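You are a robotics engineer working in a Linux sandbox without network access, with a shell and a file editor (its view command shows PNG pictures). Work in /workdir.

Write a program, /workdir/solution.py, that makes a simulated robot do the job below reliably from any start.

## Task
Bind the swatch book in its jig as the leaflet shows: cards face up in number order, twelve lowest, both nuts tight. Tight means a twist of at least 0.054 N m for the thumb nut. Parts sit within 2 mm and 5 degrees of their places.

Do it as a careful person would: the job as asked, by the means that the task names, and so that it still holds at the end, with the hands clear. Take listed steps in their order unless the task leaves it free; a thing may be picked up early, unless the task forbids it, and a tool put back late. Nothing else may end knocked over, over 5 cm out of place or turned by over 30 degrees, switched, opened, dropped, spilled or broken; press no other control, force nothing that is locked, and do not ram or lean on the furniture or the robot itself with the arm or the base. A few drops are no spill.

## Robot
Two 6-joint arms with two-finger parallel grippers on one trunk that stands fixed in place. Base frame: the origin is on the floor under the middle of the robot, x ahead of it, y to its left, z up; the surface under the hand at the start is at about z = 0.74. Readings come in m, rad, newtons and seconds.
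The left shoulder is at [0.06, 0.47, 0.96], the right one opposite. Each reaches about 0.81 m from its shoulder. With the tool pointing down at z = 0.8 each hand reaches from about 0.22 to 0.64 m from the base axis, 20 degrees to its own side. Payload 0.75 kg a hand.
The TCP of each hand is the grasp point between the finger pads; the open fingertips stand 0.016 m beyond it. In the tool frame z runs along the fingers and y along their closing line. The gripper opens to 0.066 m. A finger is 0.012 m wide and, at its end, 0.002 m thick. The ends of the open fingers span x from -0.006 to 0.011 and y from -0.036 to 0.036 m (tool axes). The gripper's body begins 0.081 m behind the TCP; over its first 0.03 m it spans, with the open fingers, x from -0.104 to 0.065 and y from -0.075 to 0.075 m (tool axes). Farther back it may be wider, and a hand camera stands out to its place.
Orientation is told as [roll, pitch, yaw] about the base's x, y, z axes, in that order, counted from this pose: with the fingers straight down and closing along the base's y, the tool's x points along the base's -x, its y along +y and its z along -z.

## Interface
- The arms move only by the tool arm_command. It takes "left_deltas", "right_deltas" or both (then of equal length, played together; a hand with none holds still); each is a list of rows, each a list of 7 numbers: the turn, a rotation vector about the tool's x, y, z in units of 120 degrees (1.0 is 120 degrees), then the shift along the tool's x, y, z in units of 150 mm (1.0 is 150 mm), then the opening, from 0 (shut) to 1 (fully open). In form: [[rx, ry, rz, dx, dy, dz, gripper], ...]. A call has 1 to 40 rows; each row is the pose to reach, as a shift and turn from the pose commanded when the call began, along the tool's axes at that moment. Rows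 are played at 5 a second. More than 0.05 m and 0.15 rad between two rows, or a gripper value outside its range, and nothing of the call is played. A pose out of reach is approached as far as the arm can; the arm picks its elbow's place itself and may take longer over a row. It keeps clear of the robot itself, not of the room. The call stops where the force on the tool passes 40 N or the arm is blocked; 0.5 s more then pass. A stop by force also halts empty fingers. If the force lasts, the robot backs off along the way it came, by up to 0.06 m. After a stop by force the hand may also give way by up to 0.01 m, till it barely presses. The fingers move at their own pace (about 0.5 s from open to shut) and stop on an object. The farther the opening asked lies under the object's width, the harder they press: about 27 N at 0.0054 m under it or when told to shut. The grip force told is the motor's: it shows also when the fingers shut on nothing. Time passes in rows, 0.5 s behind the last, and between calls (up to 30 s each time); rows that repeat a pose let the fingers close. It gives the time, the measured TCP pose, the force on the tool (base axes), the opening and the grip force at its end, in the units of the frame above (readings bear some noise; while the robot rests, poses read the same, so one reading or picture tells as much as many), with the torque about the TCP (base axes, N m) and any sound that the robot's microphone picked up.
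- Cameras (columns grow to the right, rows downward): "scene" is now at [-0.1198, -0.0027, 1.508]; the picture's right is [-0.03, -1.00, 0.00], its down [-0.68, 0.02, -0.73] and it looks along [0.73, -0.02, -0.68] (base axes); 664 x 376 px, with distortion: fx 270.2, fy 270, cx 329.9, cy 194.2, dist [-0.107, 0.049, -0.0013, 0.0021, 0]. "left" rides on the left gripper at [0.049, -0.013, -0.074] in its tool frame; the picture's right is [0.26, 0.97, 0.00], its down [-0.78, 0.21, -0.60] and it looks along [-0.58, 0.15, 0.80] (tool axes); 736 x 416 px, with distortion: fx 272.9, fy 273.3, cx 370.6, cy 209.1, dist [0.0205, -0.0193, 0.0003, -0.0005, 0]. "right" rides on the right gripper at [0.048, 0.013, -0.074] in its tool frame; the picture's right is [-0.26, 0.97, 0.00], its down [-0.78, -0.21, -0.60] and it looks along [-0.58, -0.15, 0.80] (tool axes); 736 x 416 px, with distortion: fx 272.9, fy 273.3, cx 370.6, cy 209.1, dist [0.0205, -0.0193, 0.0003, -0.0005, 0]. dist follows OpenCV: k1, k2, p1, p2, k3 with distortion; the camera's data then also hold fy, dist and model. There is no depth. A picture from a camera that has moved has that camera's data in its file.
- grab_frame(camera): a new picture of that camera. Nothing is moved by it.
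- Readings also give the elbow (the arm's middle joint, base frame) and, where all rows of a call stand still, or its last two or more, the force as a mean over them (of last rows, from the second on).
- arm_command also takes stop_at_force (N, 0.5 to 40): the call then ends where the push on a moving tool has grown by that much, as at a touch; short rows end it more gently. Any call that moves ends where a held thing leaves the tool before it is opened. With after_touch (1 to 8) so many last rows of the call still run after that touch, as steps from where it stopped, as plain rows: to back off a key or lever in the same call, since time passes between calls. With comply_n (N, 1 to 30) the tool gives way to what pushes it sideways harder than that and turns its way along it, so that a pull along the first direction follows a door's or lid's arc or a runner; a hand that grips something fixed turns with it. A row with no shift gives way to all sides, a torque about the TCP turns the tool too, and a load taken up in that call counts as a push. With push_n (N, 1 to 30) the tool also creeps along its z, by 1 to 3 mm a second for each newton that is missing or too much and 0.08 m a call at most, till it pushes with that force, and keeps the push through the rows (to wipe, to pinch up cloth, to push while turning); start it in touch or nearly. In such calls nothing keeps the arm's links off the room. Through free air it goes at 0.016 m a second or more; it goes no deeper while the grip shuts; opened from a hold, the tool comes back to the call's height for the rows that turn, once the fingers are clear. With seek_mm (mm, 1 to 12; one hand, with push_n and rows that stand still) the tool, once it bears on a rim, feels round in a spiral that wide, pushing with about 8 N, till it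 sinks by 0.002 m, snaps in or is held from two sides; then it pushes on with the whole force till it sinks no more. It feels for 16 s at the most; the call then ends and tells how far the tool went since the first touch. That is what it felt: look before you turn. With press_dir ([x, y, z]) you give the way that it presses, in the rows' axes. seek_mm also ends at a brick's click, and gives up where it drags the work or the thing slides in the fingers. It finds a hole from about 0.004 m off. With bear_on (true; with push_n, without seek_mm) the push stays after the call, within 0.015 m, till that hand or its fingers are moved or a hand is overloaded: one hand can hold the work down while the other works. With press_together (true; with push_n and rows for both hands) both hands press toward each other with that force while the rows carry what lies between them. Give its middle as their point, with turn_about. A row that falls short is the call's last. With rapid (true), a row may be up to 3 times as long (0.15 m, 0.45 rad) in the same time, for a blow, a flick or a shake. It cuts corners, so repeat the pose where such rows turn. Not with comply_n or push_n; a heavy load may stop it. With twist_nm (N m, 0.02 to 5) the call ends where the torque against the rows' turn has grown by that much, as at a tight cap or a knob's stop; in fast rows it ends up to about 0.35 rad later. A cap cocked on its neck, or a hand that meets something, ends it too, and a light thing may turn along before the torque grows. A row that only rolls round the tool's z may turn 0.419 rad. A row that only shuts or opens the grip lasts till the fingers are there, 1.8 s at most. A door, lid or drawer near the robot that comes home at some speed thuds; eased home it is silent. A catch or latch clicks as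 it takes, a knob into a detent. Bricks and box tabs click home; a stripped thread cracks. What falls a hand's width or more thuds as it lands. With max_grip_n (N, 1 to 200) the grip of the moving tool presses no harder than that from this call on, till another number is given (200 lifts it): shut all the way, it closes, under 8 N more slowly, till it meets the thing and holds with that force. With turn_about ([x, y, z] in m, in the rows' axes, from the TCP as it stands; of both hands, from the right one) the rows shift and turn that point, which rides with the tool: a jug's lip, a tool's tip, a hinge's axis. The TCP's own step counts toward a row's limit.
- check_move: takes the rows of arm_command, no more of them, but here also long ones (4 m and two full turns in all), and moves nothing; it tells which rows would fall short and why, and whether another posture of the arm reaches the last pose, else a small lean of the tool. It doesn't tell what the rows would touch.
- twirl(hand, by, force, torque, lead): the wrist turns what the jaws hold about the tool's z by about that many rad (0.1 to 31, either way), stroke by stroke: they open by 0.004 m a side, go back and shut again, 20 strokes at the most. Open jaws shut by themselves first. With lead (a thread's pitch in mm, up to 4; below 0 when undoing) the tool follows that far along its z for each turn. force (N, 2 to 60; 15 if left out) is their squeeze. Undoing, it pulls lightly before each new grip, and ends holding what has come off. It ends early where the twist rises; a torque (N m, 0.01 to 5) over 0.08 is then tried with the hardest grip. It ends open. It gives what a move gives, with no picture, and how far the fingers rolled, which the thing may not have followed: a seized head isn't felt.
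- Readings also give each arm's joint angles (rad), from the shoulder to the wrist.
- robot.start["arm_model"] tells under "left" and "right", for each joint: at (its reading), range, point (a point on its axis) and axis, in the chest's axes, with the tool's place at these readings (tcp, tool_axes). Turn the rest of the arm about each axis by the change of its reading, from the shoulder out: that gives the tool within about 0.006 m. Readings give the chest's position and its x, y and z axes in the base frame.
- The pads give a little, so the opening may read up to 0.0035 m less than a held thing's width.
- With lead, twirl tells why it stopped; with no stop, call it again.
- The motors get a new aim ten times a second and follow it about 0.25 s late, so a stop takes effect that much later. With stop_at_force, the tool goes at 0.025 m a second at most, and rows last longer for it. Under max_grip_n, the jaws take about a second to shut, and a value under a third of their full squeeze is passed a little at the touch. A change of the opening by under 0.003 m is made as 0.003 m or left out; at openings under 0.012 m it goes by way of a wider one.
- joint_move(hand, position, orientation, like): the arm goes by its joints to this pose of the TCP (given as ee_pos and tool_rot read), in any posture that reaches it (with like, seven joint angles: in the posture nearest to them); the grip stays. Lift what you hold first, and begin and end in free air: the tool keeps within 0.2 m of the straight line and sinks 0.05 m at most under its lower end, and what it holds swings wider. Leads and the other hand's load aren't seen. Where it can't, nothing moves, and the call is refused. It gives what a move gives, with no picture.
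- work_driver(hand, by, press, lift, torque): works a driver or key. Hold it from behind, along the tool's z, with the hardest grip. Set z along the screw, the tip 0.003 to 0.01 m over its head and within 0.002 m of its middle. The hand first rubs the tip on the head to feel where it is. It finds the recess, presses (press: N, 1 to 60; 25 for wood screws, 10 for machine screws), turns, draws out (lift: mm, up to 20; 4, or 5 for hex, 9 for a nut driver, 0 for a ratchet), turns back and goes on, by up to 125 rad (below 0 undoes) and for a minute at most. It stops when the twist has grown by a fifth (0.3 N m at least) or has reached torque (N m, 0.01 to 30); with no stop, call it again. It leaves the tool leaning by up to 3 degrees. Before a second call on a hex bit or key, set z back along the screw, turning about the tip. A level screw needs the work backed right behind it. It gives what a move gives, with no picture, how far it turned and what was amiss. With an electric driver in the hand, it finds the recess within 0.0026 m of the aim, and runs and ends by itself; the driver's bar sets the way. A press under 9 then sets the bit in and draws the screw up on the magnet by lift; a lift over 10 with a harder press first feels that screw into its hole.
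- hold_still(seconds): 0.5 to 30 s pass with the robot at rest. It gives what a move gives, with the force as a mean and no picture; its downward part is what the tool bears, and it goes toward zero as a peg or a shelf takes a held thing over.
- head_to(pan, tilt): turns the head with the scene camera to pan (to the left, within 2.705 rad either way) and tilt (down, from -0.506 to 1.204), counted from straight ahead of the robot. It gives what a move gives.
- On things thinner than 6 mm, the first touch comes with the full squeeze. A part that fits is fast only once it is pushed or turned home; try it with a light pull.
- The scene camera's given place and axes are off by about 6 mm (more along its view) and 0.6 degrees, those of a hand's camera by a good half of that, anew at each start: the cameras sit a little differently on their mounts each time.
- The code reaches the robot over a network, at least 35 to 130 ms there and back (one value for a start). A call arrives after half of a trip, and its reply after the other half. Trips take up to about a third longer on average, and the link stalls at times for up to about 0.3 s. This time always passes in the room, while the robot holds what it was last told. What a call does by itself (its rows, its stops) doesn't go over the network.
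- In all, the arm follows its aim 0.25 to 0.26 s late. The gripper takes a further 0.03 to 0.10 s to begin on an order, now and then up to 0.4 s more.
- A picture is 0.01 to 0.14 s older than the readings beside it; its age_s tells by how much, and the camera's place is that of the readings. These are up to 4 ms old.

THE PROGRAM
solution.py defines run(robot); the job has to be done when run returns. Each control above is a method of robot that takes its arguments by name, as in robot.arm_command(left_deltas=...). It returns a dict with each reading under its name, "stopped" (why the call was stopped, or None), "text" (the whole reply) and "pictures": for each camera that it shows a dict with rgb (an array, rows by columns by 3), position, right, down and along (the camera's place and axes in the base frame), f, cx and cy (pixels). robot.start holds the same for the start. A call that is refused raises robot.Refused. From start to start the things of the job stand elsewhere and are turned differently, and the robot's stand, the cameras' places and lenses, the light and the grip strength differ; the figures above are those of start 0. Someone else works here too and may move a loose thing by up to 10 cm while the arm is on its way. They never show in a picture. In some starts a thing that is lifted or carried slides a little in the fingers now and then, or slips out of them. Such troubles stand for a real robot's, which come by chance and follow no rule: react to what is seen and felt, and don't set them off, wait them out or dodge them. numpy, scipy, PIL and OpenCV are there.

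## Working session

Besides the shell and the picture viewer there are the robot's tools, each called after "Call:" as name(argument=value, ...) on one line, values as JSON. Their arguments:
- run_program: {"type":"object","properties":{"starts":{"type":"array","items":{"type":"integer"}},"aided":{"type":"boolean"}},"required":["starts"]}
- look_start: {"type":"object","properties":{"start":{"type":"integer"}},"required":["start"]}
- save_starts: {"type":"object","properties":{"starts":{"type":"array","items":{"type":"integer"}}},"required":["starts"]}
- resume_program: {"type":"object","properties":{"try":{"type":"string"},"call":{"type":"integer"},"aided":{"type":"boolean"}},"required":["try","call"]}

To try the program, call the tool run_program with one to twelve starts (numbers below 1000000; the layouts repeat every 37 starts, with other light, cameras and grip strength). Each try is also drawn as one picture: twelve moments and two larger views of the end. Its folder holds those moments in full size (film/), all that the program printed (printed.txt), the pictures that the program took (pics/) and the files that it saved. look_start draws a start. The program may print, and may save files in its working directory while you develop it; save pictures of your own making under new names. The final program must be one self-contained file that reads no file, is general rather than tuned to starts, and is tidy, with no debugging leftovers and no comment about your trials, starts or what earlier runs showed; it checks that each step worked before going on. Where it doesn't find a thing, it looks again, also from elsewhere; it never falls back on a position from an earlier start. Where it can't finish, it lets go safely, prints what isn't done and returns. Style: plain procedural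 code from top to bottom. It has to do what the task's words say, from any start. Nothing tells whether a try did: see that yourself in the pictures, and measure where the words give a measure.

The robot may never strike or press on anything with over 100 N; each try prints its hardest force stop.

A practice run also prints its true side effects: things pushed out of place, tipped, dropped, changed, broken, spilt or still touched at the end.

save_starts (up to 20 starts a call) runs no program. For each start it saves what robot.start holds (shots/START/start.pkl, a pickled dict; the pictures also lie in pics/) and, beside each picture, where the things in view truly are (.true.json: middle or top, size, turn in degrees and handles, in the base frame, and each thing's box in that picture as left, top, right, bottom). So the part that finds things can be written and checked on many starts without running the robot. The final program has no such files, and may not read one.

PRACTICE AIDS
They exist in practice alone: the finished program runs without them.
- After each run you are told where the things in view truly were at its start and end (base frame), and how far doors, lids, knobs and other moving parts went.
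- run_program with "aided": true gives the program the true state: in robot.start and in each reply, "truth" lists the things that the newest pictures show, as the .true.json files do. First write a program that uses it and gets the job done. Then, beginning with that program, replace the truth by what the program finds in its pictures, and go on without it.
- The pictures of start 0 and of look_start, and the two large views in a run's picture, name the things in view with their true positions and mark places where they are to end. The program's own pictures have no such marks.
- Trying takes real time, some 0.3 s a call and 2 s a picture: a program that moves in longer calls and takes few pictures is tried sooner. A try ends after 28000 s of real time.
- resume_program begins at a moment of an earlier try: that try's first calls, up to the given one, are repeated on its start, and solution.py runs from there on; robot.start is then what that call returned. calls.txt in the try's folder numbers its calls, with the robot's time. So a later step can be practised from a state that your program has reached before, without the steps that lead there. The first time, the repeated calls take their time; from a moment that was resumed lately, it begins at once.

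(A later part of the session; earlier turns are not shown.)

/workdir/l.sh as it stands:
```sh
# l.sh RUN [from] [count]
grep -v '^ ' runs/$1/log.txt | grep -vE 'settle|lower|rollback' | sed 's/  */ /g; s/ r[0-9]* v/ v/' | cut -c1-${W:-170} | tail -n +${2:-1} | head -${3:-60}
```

```bash
cd /workdir && python3 show.py 047_start307 3 0.7 48 49 50 57 58 67 68 69 70 && cp pics/m.png pics/m1.png && CROP=150,0,590,260 python3 show.py 047_start305 4 0.9 108 109 166 167 175 176 184 185 209 210 223 228 && sed -n '/CHECKPOINT card 2/,/CHECKPOINT front/p' runs/047_start305/log.txt | grep -v '^ ' | grep -E 'sight|close|lower 2|TROUBLE' | sed 's/  */ /g; s/ r[0-9]* v/ v/; s/ [0-9]*s v/ v/' | cut -c1-110 | head -42;  sed -n '/183 342s/,/CHECKPOINT back/p' runs/047_start307/log.txt | grep -E 'TAKE|inhand|sight' | sed 's/  */ /g; s/ r[0-9]* v/ v/; s/ [0-9]*s v/ v/' | cut -c1-120
```

```text
[584 v161] sight card 1 True s1.00/1.00/0.86 [471.44 211.92 16.75] y86.8 t0.3 d [ 0.28 0.07 -0.25] [0.91 0.88 
[589 v161] lower 2 [-0.42 -0.48 -0.57]
[607 v163] lower 2 [ 0.55 0.54 -1.76]
[610 v164] lower 2 [ 0.68 -0.15 1.52]
[613 v165] sight card 1 True s0.76/0.81/0.80 [438.13 11.97 71.68] y89.8 t3.3 d [0.3 2.32 5.39] [0.9 0.86 0.14]
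[616 v166] sight card 1 True s0.82/0.84/0.35 [438.1 12.66 71.74] y89.8 t3.8 d [-0.03 0.69 0.06] [0.95 0.92 0.1
[621 v166] lower 2 [ 1.76 -1.84 8.6 ]
[624 v167] sight card 1 False s0.65/0.97/0.32 [437.83 9.65 66.29] y90.0 t0.0 d [0. 0. 0.] [0.98 0.95 0.14]
[624 v167] TROUBLE the card 1 does not lie in its place; trying again
[628 v169] close card 2 0.00 s0.43/0.43/0.75 [0.44 0.01 0.8 ] 
[632 v171] close card 2 0.00 s0.34/0.34/1.00 [0.44 0.01 0.8 ] 
[640 v174] close card 1 0.86 s0.93/0.99/0.61 [438.82 9.41 70.23] y89.8 t3.6 
[642 v175] sight card 1 True s0.90/0.96/0.36 [438.28 9.42 70.66] y90.1 t4.6 d [-0.54 0.01 0.42] [0.94 0.9 0.14
[646 v175] lower 2 [ 0.63 0.3 -0.32]
[648 v175] lower 2 [ 0.48 -0.51 8.29]
[651 v176] sight card 1 True s1.00/1.00/0.31 [437.39 8.96 66.07] y89.6 t0.1 d [-0.44 -0.69 -0.22] [0.97 0.92 0
[654 v177] sight front cover True s1.00/1.00/1.00 [ 533.86 -181.57 16.27] y90.3 t0.6 d [ 1.69 0.42 -0.03] 
[659 v177] lower 2 [-1.29 0.72 -1.78]
[678 v180] lower 2 [ 0.54 0.16 -0.23]
[681 v181] sight front cover True s0.92/0.98/1.00 [438.76 9.1 71.31] y89.9 t2.2 d [0.19 0.14 2.01] 
[684 v182] sight front cover True s0.94/1.00/0.29 [438.4 9.32 71.03] y89.7 t3.2 d [-0.36 0.23 -0.28] 
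[689 v182] lower 2 [ 0.31 -0.33 5.76]
[692 v183] sight front cover True s1.00/1.00/0.27 [438.64 9.04 70.87] y89.9 t2.3 d [0.07 0.08 1.57] 
[694 v184] sight front cover True s0.94/1.00/0.27 [438.66 9.23 70.77] y89.8 t3.5 d [ 0.02 0.2 -0.1 ] 
[698 v184] lower 2 [0.65 0.1 0.35]
[700 v184] lower 2 [ 0.63 -0.5 5.85]
[703 v185] sight front cover True s1.00/1.00/0.27 [438.97 8.99 70.9 ] y89.9 t2.4 d [0.4 0.03 1.61] 
[703 v185] TROUBLE the front cover does not go down the posts; trying again
[707 v187] close card 1 0.00 s0.27/0.27/0.66 [0.44 0.01 0.81] 
[711 v189] close card 1 0.00 s0.33/0.33/0.64 [0.44 0.01 0.81] 
[719 v192] close front cover 0.94 s0.94/1.00/0.61 [438.75 9.23 71.61] y89.8 t2.6 
[721 v193] sight front cover True s0.94/1.00/0.29 [438.56 9.27 71.31] y89.8 t3.1 d [-0.19 0.04 -0.3 ] 
[725 v193] lower 2 [0.74 0.84 0.45]
[727 v193] lower 2 [ 0.26 -0.23 6.16]
[730 v194] sight front cover True s0.94/1.00/0.26 [439.07 8.71 70.8 ] y89.8 t2.6 d [ 0.5 -0.25 1.51] 
[732 v195] sight front cover True s0.94/1.00/0.28 [438.98 8.92 70.66] y89.8 t3.3 d [-0.08 0.21 -0.15] 
[736 v195] lower 2 [-0.33 0.28 0.73]
[738 v195] lower 2 [ 0.31 -0.32 5.97]
[741 v196] sight front cover True s1.00/1.00/0.26 [438.98 8.48 70.73] y89.9 t2.5 d [ 0.41 -0.47 1.44] 
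[741 v196] TROUBLE the front cover does not go down the posts; trying again
[745 v198] close card 1 0.00 s0.28/0.28/0.50 [0.44 0.01 0.81] 
[749 v200] close card 1 0.00 s0.32/0.32/0.66 [0.44 0.01 0.81] 
[183 v66] inhand s0.51/0.45/0.39 d [0. 0. 0.] [0. 0. 0.] open 3.6 F18.1
[201 v71] TAKE back cover right cost3.4 lean25 at [51.46 13.61 21.11] w5 o23
[204 v72] sight back cover True s0.99/0.99/0.81 [ 686.12 -253.29 1.2 ] y116.7 t0.5 d [ 0.81 -0.19 -1.17] 
[211 v73] inhand s1.00/1.00/0.31 d [-0.33 -0.72 0.14] [ 0.33 -1.27 0.51] open 4.0 F17.9
[213 v74] inhand s1.00/1.00/0.31 d [-0.39 -0.17 0.74] [ 0.14 -0.3 -0.02] open 4.0 F17.9
[220 v75] sight back cover True s0.96/0.96/0.69 [ 406.3 -293.38 19.24] y91.1 t0.3 d [-1.01 1.53 -0.76] 
[220 v75] TAKE back cover right cost4.9 lean40 at [61.71 0. 21.83] w41 o63
[223 v76] sight back cover True s0.85/0.82/0.91 [ 404.95 -293.73 18.7 ] y90.8 t0.4 d [-1.35 -0.35 -0.54] 
[231 v77] inhand s0.85/0.85/0.35 d [-0.07 0.1 -0.05] [0.27 0.55 0.05] open 39.6 F18.2
[233 v78] inhand s0.88/0.82/0.35 d [ 0.16 0.2 -0.33] [-0.21 -0.25 -0.18] open 39.6 F19.1
[233 v78] sight jig True s1.00/1.00/0.37 [411.79 59.26 17.95] y91.1 t0.2 d [ 0.36 -0.81 0.37] 
[242 v79] inhand s0.92/0.92/0.35 d [ 0.43 -0.22 -0.24] [-0.16 0.59 -0.12] open 39.6 F18.8
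[246 v80] sight back cover True s0.90/0.90/0.84 [411.57 59.13 30.97] y91.3 t1.0 d [-0.19 -0.12 0.02] 
```

View /workdir/pics/m1.png

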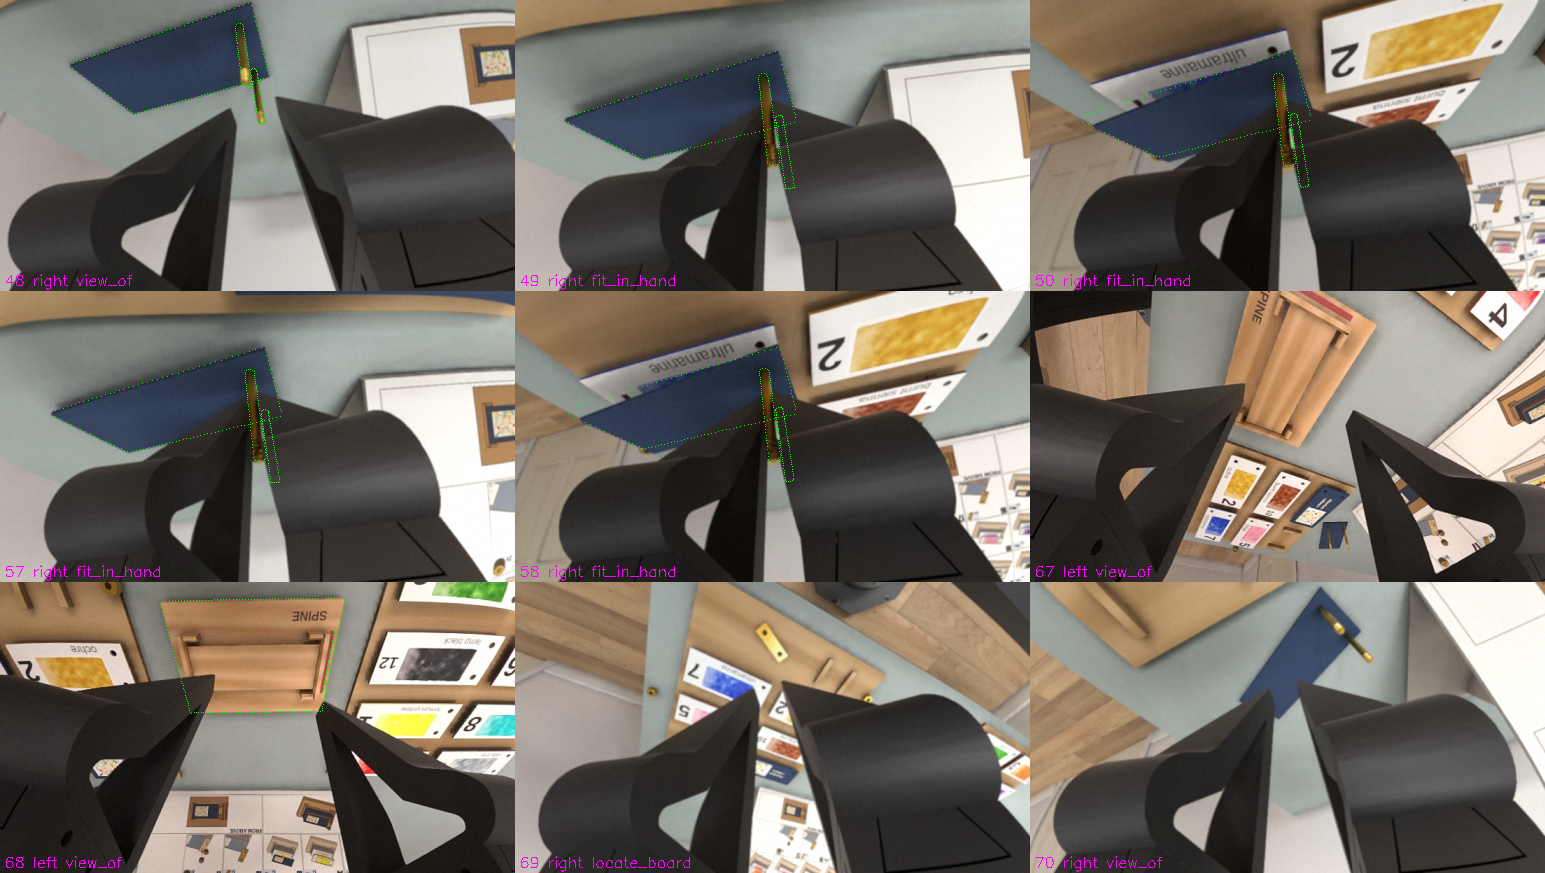

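View /workdir/pics/m.png

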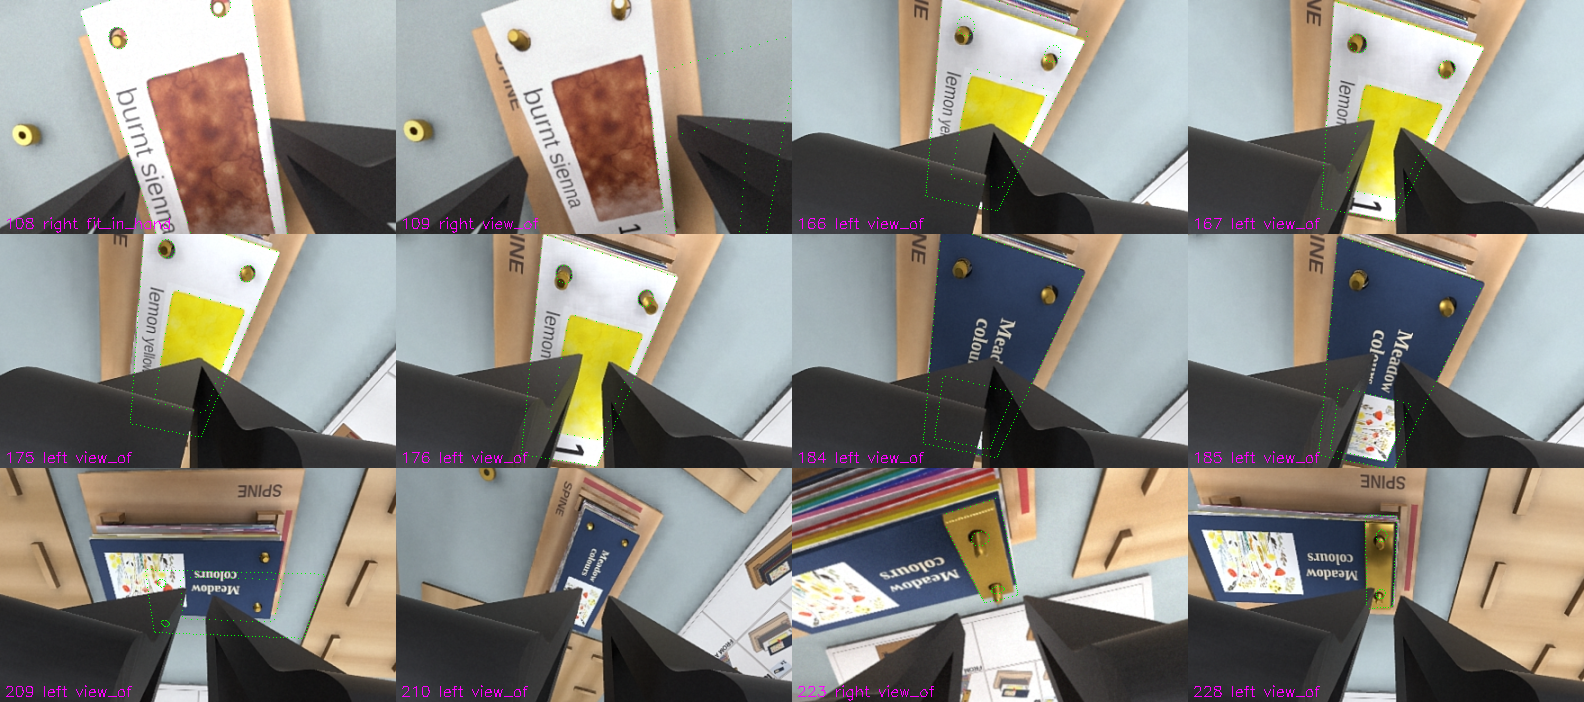

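```bash
cd /workdir && sed -n '/778 1252s/,/CHECKPOINT squared/p' runs/047_start305/log.txt | grep -v '^ ' | grep -E 'sight|close|lower 2|TROUBLE|posts|POCKET|CHECK' | sed 's/  */ /g; s/ r[0-9]* v/ v/; s/ [0-9]*s v/ v/' | cut -c1-110 | head -36; grep -E 'posts False' runs/047_start306/log.txt | sed 's/  */ /g; s/ r[0-9]* v/ v/; s/ [0-9]*s v/ v/' | cut -c1-120 | head -8; PLAIN=1 CROP=190,0,520,190 python3 show.py 047_start305 3 1.6 170 186 190 209 211 224; cp pics/m.png pics/m1.png; ks=$(grep -E 'posts False' runs/047_start306/log.txt | sed 's/.* v\([0-9]*\)\].*/\1/' | head -8 | tr '\n' ' '); CROP=130,0,590,260 python3 show.py 047_start306 4 0.85 $ks
```

```text
[778 v207] sight front cover True s0.84/0.84/0.27 [438.66 8.42 70.76] y89.0 t2.1 d [ 0.09 -0.54 1.46] 
[778 v207] TROUBLE the front cover does not go down the posts; trying again
[778 v207] CHECKPOINT upset real 1804s
[782 v209] close card 1 0.00 s0.28/0.28/0.52 [0.44 0.01 0.81] 
[786 v211] close card 1 0.00 s0.33/0.33/0.66 [0.44 0.01 0.81] 
[794 v214] close front cover 0.87 s0.92/0.97/0.64 [439.27 8.6 70.74] y90.1 t3.5 
[796 v215] sight front cover True s0.94/1.00/0.30 [439.34 8.53 70.6 ] y89.9 t3.7 d [ 0.06 -0.07 -0.14] 
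[803 v215] lower 2 [ 1.72 -2.17 6.07]
[806 v216] sight front cover True s0.79/0.81/0.26 [439.32 8.39 70.73] y89.9 t3.1 d [ 0.75 -0.57 1.43] 
[808 v217] sight front cover True s0.94/1.00/0.27 [439.17 8.35 70.5 ] y89.9 t3.7 d [-0.16 -0.03 -0.22] 
[812 v217] lower 2 [-0.24 0.61 -0.06]
[814 v217] lower 2 [-0.1 0.21 0.78]
[817 v218] sight front cover True s1.00/1.00/0.25 [437.07 8.85 68.52] y89.2 t0.7 d [-1.5 -0.11 -0.77] 
[817 v218] CHECKPOINT front cover real 1953s
[820 v219] sight spine bar True s0.94/1.00/0.85 [ 393.36 -426.44 7.34] y36.1 t6.7 d [-0.74 -0.56 -0.18] 
[826 v219] lower 2 [ 2.1 2.96 -0.01]
[831 v221] posts True d [-0.61 -1.14 -0.04] y89.9 z30.3 0.92/0.8 0.61/0.8 0.88/0.7 0.41/0.7 0.50/0.8
[847 v221] lower 2 [2.84 0.87 1.5 ]
[850 v222] lower 2 [ 0.38 -0.75 -0.69]
[853 v223] sight spine bar True s0.85/0.90/0.64 [432.95 62.71 77.37] y-90.1 t1.2 d [-5.27 0.89 4.12] 
[853 v223] TROUBLE the spine bar does not lie in its place; trying again
[853 v223] CHECKPOINT upset real 2053s
[858 v225] close front cover 0.73 s0.80/0.89/0.52 [437.36 7.62 68.52] y90.1 t0.0 
[864 v228] close spine bar 0.73 s0.73/0.78/0.57 [433.36 62.55 77.52] y89.8 t14.7 
[866 v229] sight spine bar True s0.82/0.87/0.65 [432.71 63.74 80.17] y90.0 t15.5 d [-0.66 1.19 2.65] 
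[870 v229] TROUBLE the fingers have missed the spine bar; trying again
[870 v229] CHECKPOINT upset real 2086s
[876 v231] close front cover 0.74 s0.74/0.85/0.57 [436.8 3.38 68.52] y90.3 t0.0 
[882 v234] close spine bar 0.00 s0.70/0.70/0.70 STANDING [0.43 0.06 0.82] 
[886 v236] close spine bar 0.00 s0.62/0.75/0.43 [0.43 0.06 0.82] 
[895 v240] close spine bar 0.00 s0.81/0.86/0.45 STANDING [ 0.42 -0.06 0.75] 
[908 v245] close spine bar 0.00 s0.71/0.71/0.72 STANDING [0.45 0.01 0.77] 
[912 v247] close spine bar 0.00 s0.66/0.66/0.70 STANDING [0.44 0.06 0.81] 
[920 v250] close spine bar 0.00 s0.71/0.71/0.72 STANDING [0.38 0.05 0.82] 
[924 v252] close spine bar 0.00 s0.77/0.77/0.77 STANDING [0.41 0.04 0.83] 
[966 v271] close spine bar 0.00 s0.65/0.65/0.78 STANDING [0.43 0.06 0.81] 
[1289 v272] posts False d [0. 0. 0.] y97.9 z30.5 0.14/0.8 0.28/0.7 0.15/0.9 0.31/0.9 0.64/0.7
[1291 v273] posts False d [0. 0. 0.] y97.9 z30.5 0.26/1.0 0.17/1.0 0.22/1.0 0.26/1.0 0.63/1.0
[1293 v274] posts False d [0. 0. 0.] y97.9 z30.5 0.23/1.0 0.20/1.0 0.26/1.0 0.28/1.0 0.57/0.9
[1295 v275] posts False d [0. 0. 0.] y97.9 z30.5 0.26/1.0 0.23/1.0 0.18/1.0 0.35/1.0 0.57/1.0
[1402 v303] posts False d [0. 0. 0.] y98.1 z30.5 0.63/0.8 0.25/0.7 0.37/0.9 0.37/0.9 0.49/0.8
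[1404 v304] posts False d [0. 0. 0.] y98.1 z30.5 0.61/1.0 0.41/1.0 0.28/1.0 0.40/1.0 0.64/1.0
[1406 v305] posts False d [0. 0. 0.] y98.1 z30.5 0.53/1.0 0.43/1.0 0.37/1.0 0.32/1.0 0.53/1.0
[1408 v306] posts False d [0. 0. 0.] y98.1 z30.5 0.54/1.0 0.24/1.0 0.55/1.0 0.26/1.0 0.48/1.0
```

View /workdir/pics/m1.png

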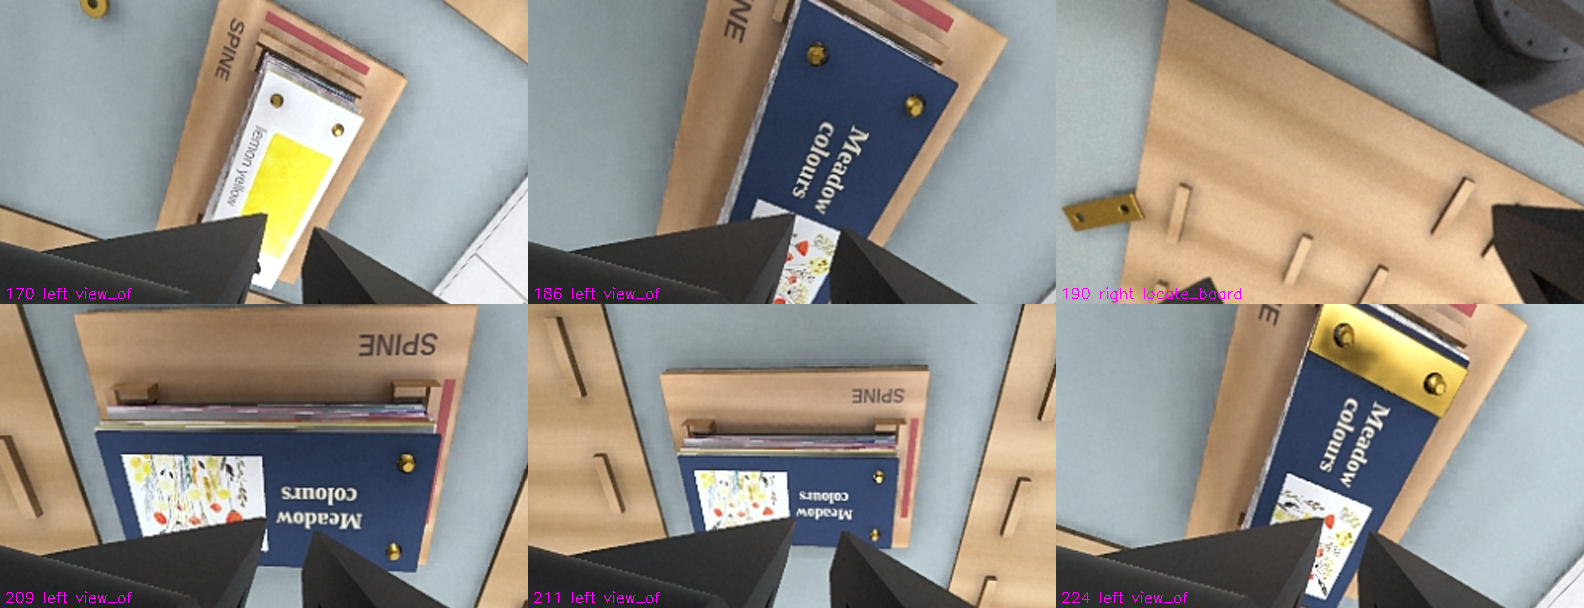

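View /workdir/pics/m.png

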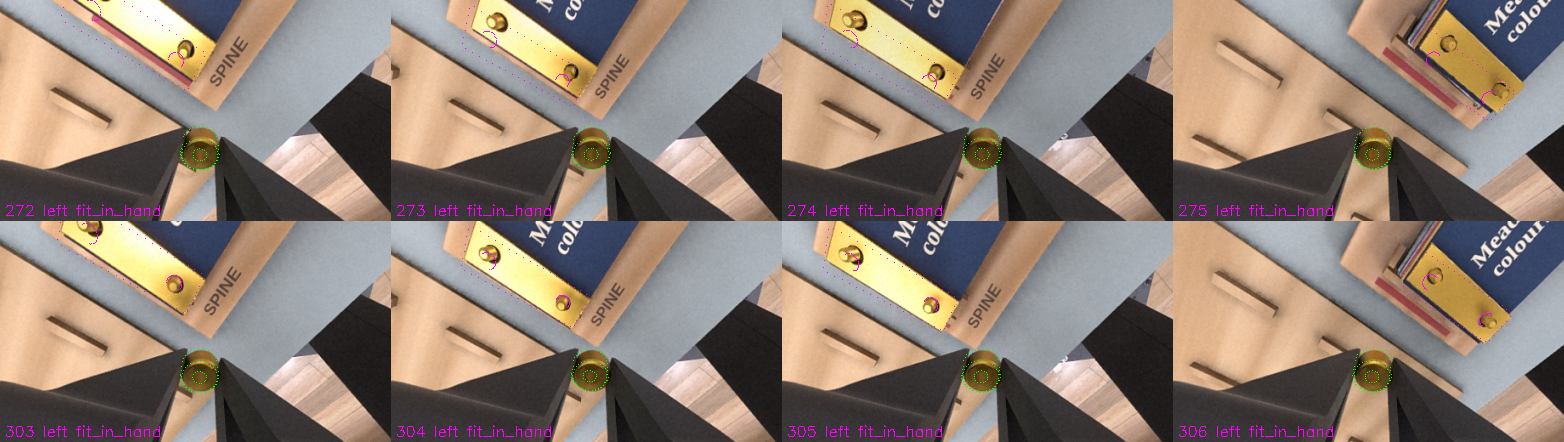

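```bash
cd /workdir; ls; wc -l src/*.py
```

```text
__pycache__
an1.py
an2.py
an3.py
an4.py
an5.py
an6.py
an7.py
an8.py
b36.py
bo.py
book.py
boxfit.py
build.sh
col.pkl
dev.py
dry.out
dry.py
dry2.py
e1.py
e10.py
e11.py
e12.py
e13.py
e14.py
e2.py
e20.py
e21.py
e22.py
e23.py
e3.py
e4.py
e5.py
e6.py
e7.py
e8.py
e9.py
ed.py
final_v1.py
fing.pkl
fing.py
g301.out
g303.out
ghost.py
j1.py
l.sh
lay.py
lg.sh
ly.py
ly2.py
ly3.py
main_dev.py
main_drop.py
main_log.py
main_two.py
mont.py
nd.py
nf.py
nf2.py
nf3.py
nf4.py
nf5.py
nr.pkl
nr.py
nr2.py
nz.py
off.py
pics
pv.py
reach.py
rect.py
res.sh
runs
shots
show.py
solution.py
src
src_v1
src_v2
src_v3
src_v4
src_v5
src_v6
src_v7
start0
t1.py
t10.py
t11.py
t12.py
t13.py
t14.py
t15.py
t16.py
t17.py
t18.py
t19.py
t2.py
t20.py
t21.py
t22.py
t23.py
t24.py
t25.py
t26.py
t27.py
t28.py
t29.py
t3.py
t30.py
t31.py
t32.py
t33.py
t34.py
t35.py
t36.py
t37.py
t38.py
t39.py
t4.py
t40.py
t41.py
t42.py
t43.py
t44.py
t45.py
t5.py
t6.py
t7.py
t8.py
t9.py
tab.py
tr.sh
vis.py
   106 src/a_head.py
   305 src/b_arm.py
   215 src/c_vision.py
   224 src/d_shapes.py
   124 src/e_survey.py
   282 src/f_find.py
   164 src/g_plan.py
   222 src/h_hand.py
   363 src/i_book.py
   210 src/j_job.py
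  2215 total
```

```bash
cd /workdir; cat src/j_job.py; cat build.sh; cat main_dev.py
```

```text
# ---------------------------------------------------------------- bringing things within reach

def rests_on(thing, host):
    x, y, z = apply(inv(host.T) @ thing.T, footprint(thing.shape) - UP * thing.shape.thick).T
    return thing is not host and np.any(inside(x, y, host.shape.box, 1 * MM) & (np.abs(z) < 2 * MM))


def shove(arm, way):
    """Move over the table against a load, leading the hand on by what that holds it back.  Gives the way made."""
    start, goal = arm.T, shifted(arm.T, *way)
    creep(arm, goal, 6 * MM, free=False)
    creep(arm, shifted(goal, *np.clip((goal - arm.T)[:2, 3], -0.02, 0.02)), 4 * MM, free=False)
    move(arm, arm.T)
    return (arm.T - start)[:2, 3]


def drag(job, thing, way, grips=None):
    """Grip the jig or a board and slide it over the table."""
    grasp = plan_grasp(job, thing, grasps(job, thing, grips=grips), [shifted(thing.T, *way)])
    if not grasp:
        raise Trouble(f"there is no way to take the {thing.name}")
    take_hold(job, thing, grasp)
    job.homes.setdefault(thing, thing.T)
    made = shove(grasp.arm, way)
    for other in with_load(job, thing):
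        other.T = shifted(other.T, *made)
    let_go(grasp.arm)


def clear_lane(job, carrier, shift):
    """Put aside the parts that lie on the table where the jig or a board is to slide."""
    for part in [job.bar, job.back] + job.nuts:
        places = [inv(shifted(carrier.T, x=x)) @ part.T for x in (shift / 3, shift)]
        if not part.placed and not board_under(job, part) \
                and any(inside(*apply(T, footprint(part.shape)).T[:2], carrier.shape.box, 12 * MM).any() for T in places):
            persist(job, part, put_aside, part, attempts=6)


def jig_draw(job):
    """How far the jig must come toward the robot for both hands to lay cards and for one to stand over the posts."""
    for draw in np.arange(0, 0.16, 0.005):
        back = shifted(job.jig.T, x=-draw) @ pose(UP * (JIG_BED + THICK))
        laying = [back @ hand_pose((20 * MM, 0, 0.06), 0, (0, np.sign(arm.shoulder[1]) * 25 * DEG, 0)) for arm in job.arms]
        turning = [back @ hand_pose(hole + UP * 0.07, 0) for hole in HOLES]
        if all(stretch(arm, hand) < REACH - 0.015 for arm, hand in zip(job.arms, laying)) \
                and all(min(stretch(arm, hand) for arm in job.arms) < REACH - 0.012 for hand in turning):
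            break
    return draw


def draw_jig(job):
    """Clear the way and draw the jig within reach of both hands.  From very far off it is walked in by its two ends."""
    jig = job.jig
    if jig_draw(job) > 8 * MM:
        clear_lane(job, jig, -jig_draw(job))
        locate(job, jig)
        is_near = plan_grasp(job, jig, grasps(job, jig), [jig.T])
        for grips in [jig.shape.grips] if is_near else JIG_ENDS[::1 if jig.T[1, 3] < 0 else -1]:
            drag(job, jig, (-jig_draw(job) if is_near else -30 * MM, 0), grips)
            locate(job, jig)
        if jig_draw(job) > 15 * MM:
            raise Moved("the jig has not come far enough")


def best_shift(job, board, part):
    """How far a board should slide away from the robot, or toward it, for a sheet on it to be in easy reach."""
    load = {thing: thing.T for thing in with_load(job, board)}
    costs = {}
    for shift in np.arange(-7, 5) * 0.01:
        for thing, T in load.items():
            thing.T = shifted(T, x=shift)
        grasp = plan_grasp(job, part, grasps(job, part), seats(job, part))
        costs[shift] = (grasp.total if grasp else 99) + abs(shift) / 0.02 + 2 * (shift != 0)
    for thing, T in load.items():
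        thing.T = T
    shift = min(costs, key=costs.get)
    shift += 8 * MM * np.sign(shift)
    return shift if shift and plan_grasp(job, board, grasps(job, board), [shifted(board.T, x=shift)]) else 0.0


def shift_board(job, board, shift):
    clear_lane(job, board, shift)
    locate_board(job, board)
    drag(job, board, (shift, 0))
    locate_board(job, board)


def push_back(job, thing):
    """Return the jig or a board to the place from which it was drawn."""
    for _ in range(3):
        way = (job.homes[thing] - thing.T)[:2, 3]
        if abs(way[0]) < 20 * MM or (thing is job.jig and way[0] < 0):
            return
        if thing is job.jig:
            locate_book(job)
            push = plan_grasp(job, thing, grasps(job, thing, grips=JIG_PUSHES), [shifted(thing.T, x=way[0])])
            if not push:
                raise Trouble("there is no way to push the jig back")
            reach_for(job, thing, push)
            made = shove(push.arm, (way[0] + 4 * MM, 0))
            for other in book_of(job):
                other.T = shifted(other.T, *made - (4 * MM, 0))
            move(push.arm, shifted(push.arm.T, x=-10 * MM), aloft(shifted(push.arm.T, x=-10 * MM)), step=10 * MM)
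            locate_book(job)
        else:
            locate_board(job, thing)
            drag(job, thing, (job.homes[thing] - thing.T)[:2, 3])


# ---------------------------------------------------------------- the job

def make_job(robot):
    job = Record(
        arms=[make_arm(robot, side) for side in ("left", "right")], homes={}, misses=[],
        cards=[make_thing(f"card {number}", CARD, number) for number in range(12, 0, -1)],
        back=make_thing("back cover", BACK), front=make_thing("front cover", FRONT), bar=make_thing("spine bar", BAR),
        nuts=[make_thing(f"{which} nut", NUT) for which in ("first", "second")],
        jig=make_thing("jig", JIG), leaflet=make_thing("leaflet", LEAFLET),
        boards=[make_thing("left board", board_shape(RAILS)), make_thing("right board", board_shape(SHORT_RAILS))])
    job.parts = [job.back] + job.cards + [job.front, job.bar] + job.nuts
    job.things = job.parts + job.boards + [job.jig, job.leaflet]
    return job


def board_pose(cards):
    """The pose of a board, from those of its cards that lie on one grid."""
    def on_grid(anchor):
        places = [inv(anchor) @ T for T in cards]
        return np.array([T[:2, 3] for T in places if abs(yaw_of(T)) < 3 * DEG
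                         and np.abs(wrap(T[:2, 3] / SLOTS * 2 * np.pi) * SLOTS / (2 * np.pi)).max() < 7 * MM])

    anchor = max(cards, key=lambda T: len(on_grid(T)))
    middle = (on_grid(anchor).min(0) + on_grid(anchor).max(0)) / 2
    return level_pose(*apply(anchor, (*middle, 0))[:2], BOARD_TOP, np.median([yaw_of(T) for T in cards]))


def find_things(job):
    """Calibrate the arms on the cards and find all the other things."""
    places = survey(job.arms)
    for card in job.cards:
        card.T = places.get(card.number)
    ys = np.sort([T[1, 3] for T in places.values()])
    gap = np.diff(ys).argmax()
    for board, side in zip(job.boards, (1, -1)):
        board.T = board_pose([T for T in places.values() if side * (T[1, 3] - ys[gap:gap + 2].mean()) > 0])
    left, right = (board.T for board in job.boards)
    job.jig.T = level_pose(*(left + right)[:2, 3] / 2, TABLE + JIG_BASE, yaw_of(left + right))
    locate(job, job.jig)
    job.leaflet.T = level_pose(job.jig.T[0, 3] + 0.19, job.jig.T[1, 3], TABLE, np.pi / 2)
    search(job, [thing for thing in job.things if thing.T is None], job.boards[1].T[:3, 3])


def fetch(job, part):
    """Pick a part up so that the hand can put it into the book.  Gives the grasp."""
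    for other in job.parts:
        if not other.placed and rests_on(other, part):
            persist(job, other, put_aside, other, attempts=6)
    if part.shape in (LYING_NUT, STANDING_BAR):
        put_aside(job, part)
        raise Moved(f"the {part.name} has been laid on its face")
    goals, leans = seats(job, part), [0.0] if part.shape is NUT else LEANS
    grasp, board = plan_grasp(job, part, grasps(job, part, leans), goals), board_under(job, part)
    if part.shape in (CARD, FRONT) and board and (not grasp or grasp.total > 5) and (shift := best_shift(job, board, part)):
        shift_board(job, board, shift)
        raise Moved(f"the {part.name} has been brought within reach")
    if not grasp or (part.shape is NUT and likelihood(job, part, NUT, part.T) < 0.9):
        put_aside(job, part, goals, leans)
        raise Moved(f"the {part.name} has been laid ready")
    pick(job, part, grasp)
    return grasp


def fit_part(job, part):
    if not part.placed and not is_entered(job, part):
        grasp = fetch(job, part)
        if part.shape is NUT:
            start_nut(job, grasp.arm)
        else:
            insert(job, grasp.arm, grasp.goal)
    if part.shape is NUT:
        tighten(job, part)
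    elif part is not job.back:
        press_home(job, part)
    part.T, part.placed = level_pose(*part.T[:3, 3], yaw_of(part.T)), True


def withdraw(job):
    free_hands(job)
    for arm in job.arms:
        park(arm)


def run(robot):
    job, done = make_job(robot), 0
    try:
        persist(job, None, find_things, attempts=2)
        persist(job, job.jig, draw_jig, attempts=8)
        for part in job.parts:
            persist(job, part, fit_part, part)
            done += 1
            if part.shape in (BAR, NUT):
                persist(job, job.jig, square_book, part, attempts=3)
        for thing in job.homes:
            persist(job, thing, push_back, thing, attempts=3)
        persist(job, None, withdraw, attempts=3)
        print("The swatch book is bound.")
    except MISHAPS as trouble:
        print(f"Stopped: {trouble}.  Not done:", ", ".join(part.name for part in job.parts[done:]) or "tidying up")
        with contextlib.suppress(*MISHAPS):
            persist(job, None, withdraw, attempts=3)
cd /workdir; cat src/[a-z]_*.py | sed -e :a -e '/^\n*$/{$d;N;ba' -e '}' > book.py
import sys,os
sys.path.insert(0,'/workdir')
from dev import *
RESUME=None
def run(robot):
    watch(robot);job=restore(robot,*RESUME) if RESUME else make_job(robot)
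    try:
        if not RESUME:
            persist(job,None,find_things,attempts=2);checkpoint(job,'found')
        elif job.upset: recover(job,job.upset)
        if not job.back.placed:
            persist(job,job.jig,draw_jig,attempts=8);checkpoint(job,'drawn')
        for part in job.parts:
            if not part.placed:
                persist(job,part,fit_part,part);checkpoint(job,part.name)
            if part.shape in (BAR,NUT) and not(part is not job.nuts[1] and job.parts[job.parts.index(part)+1].placed):
                persist(job,job.jig,square_book,part,attempts=3);checkpoint(job,'squared')
        for thing in job.homes:
            persist(job,thing,push_back,thing,attempts=3);checkpoint(job,'back '+thing.name)
        persist(job,None,withdraw,attempts=3);log('DONE');print('DONE')
    except Exception:
        failed()
        try: withdraw(job)
        except Exception: pass
    finally:
        save()
```

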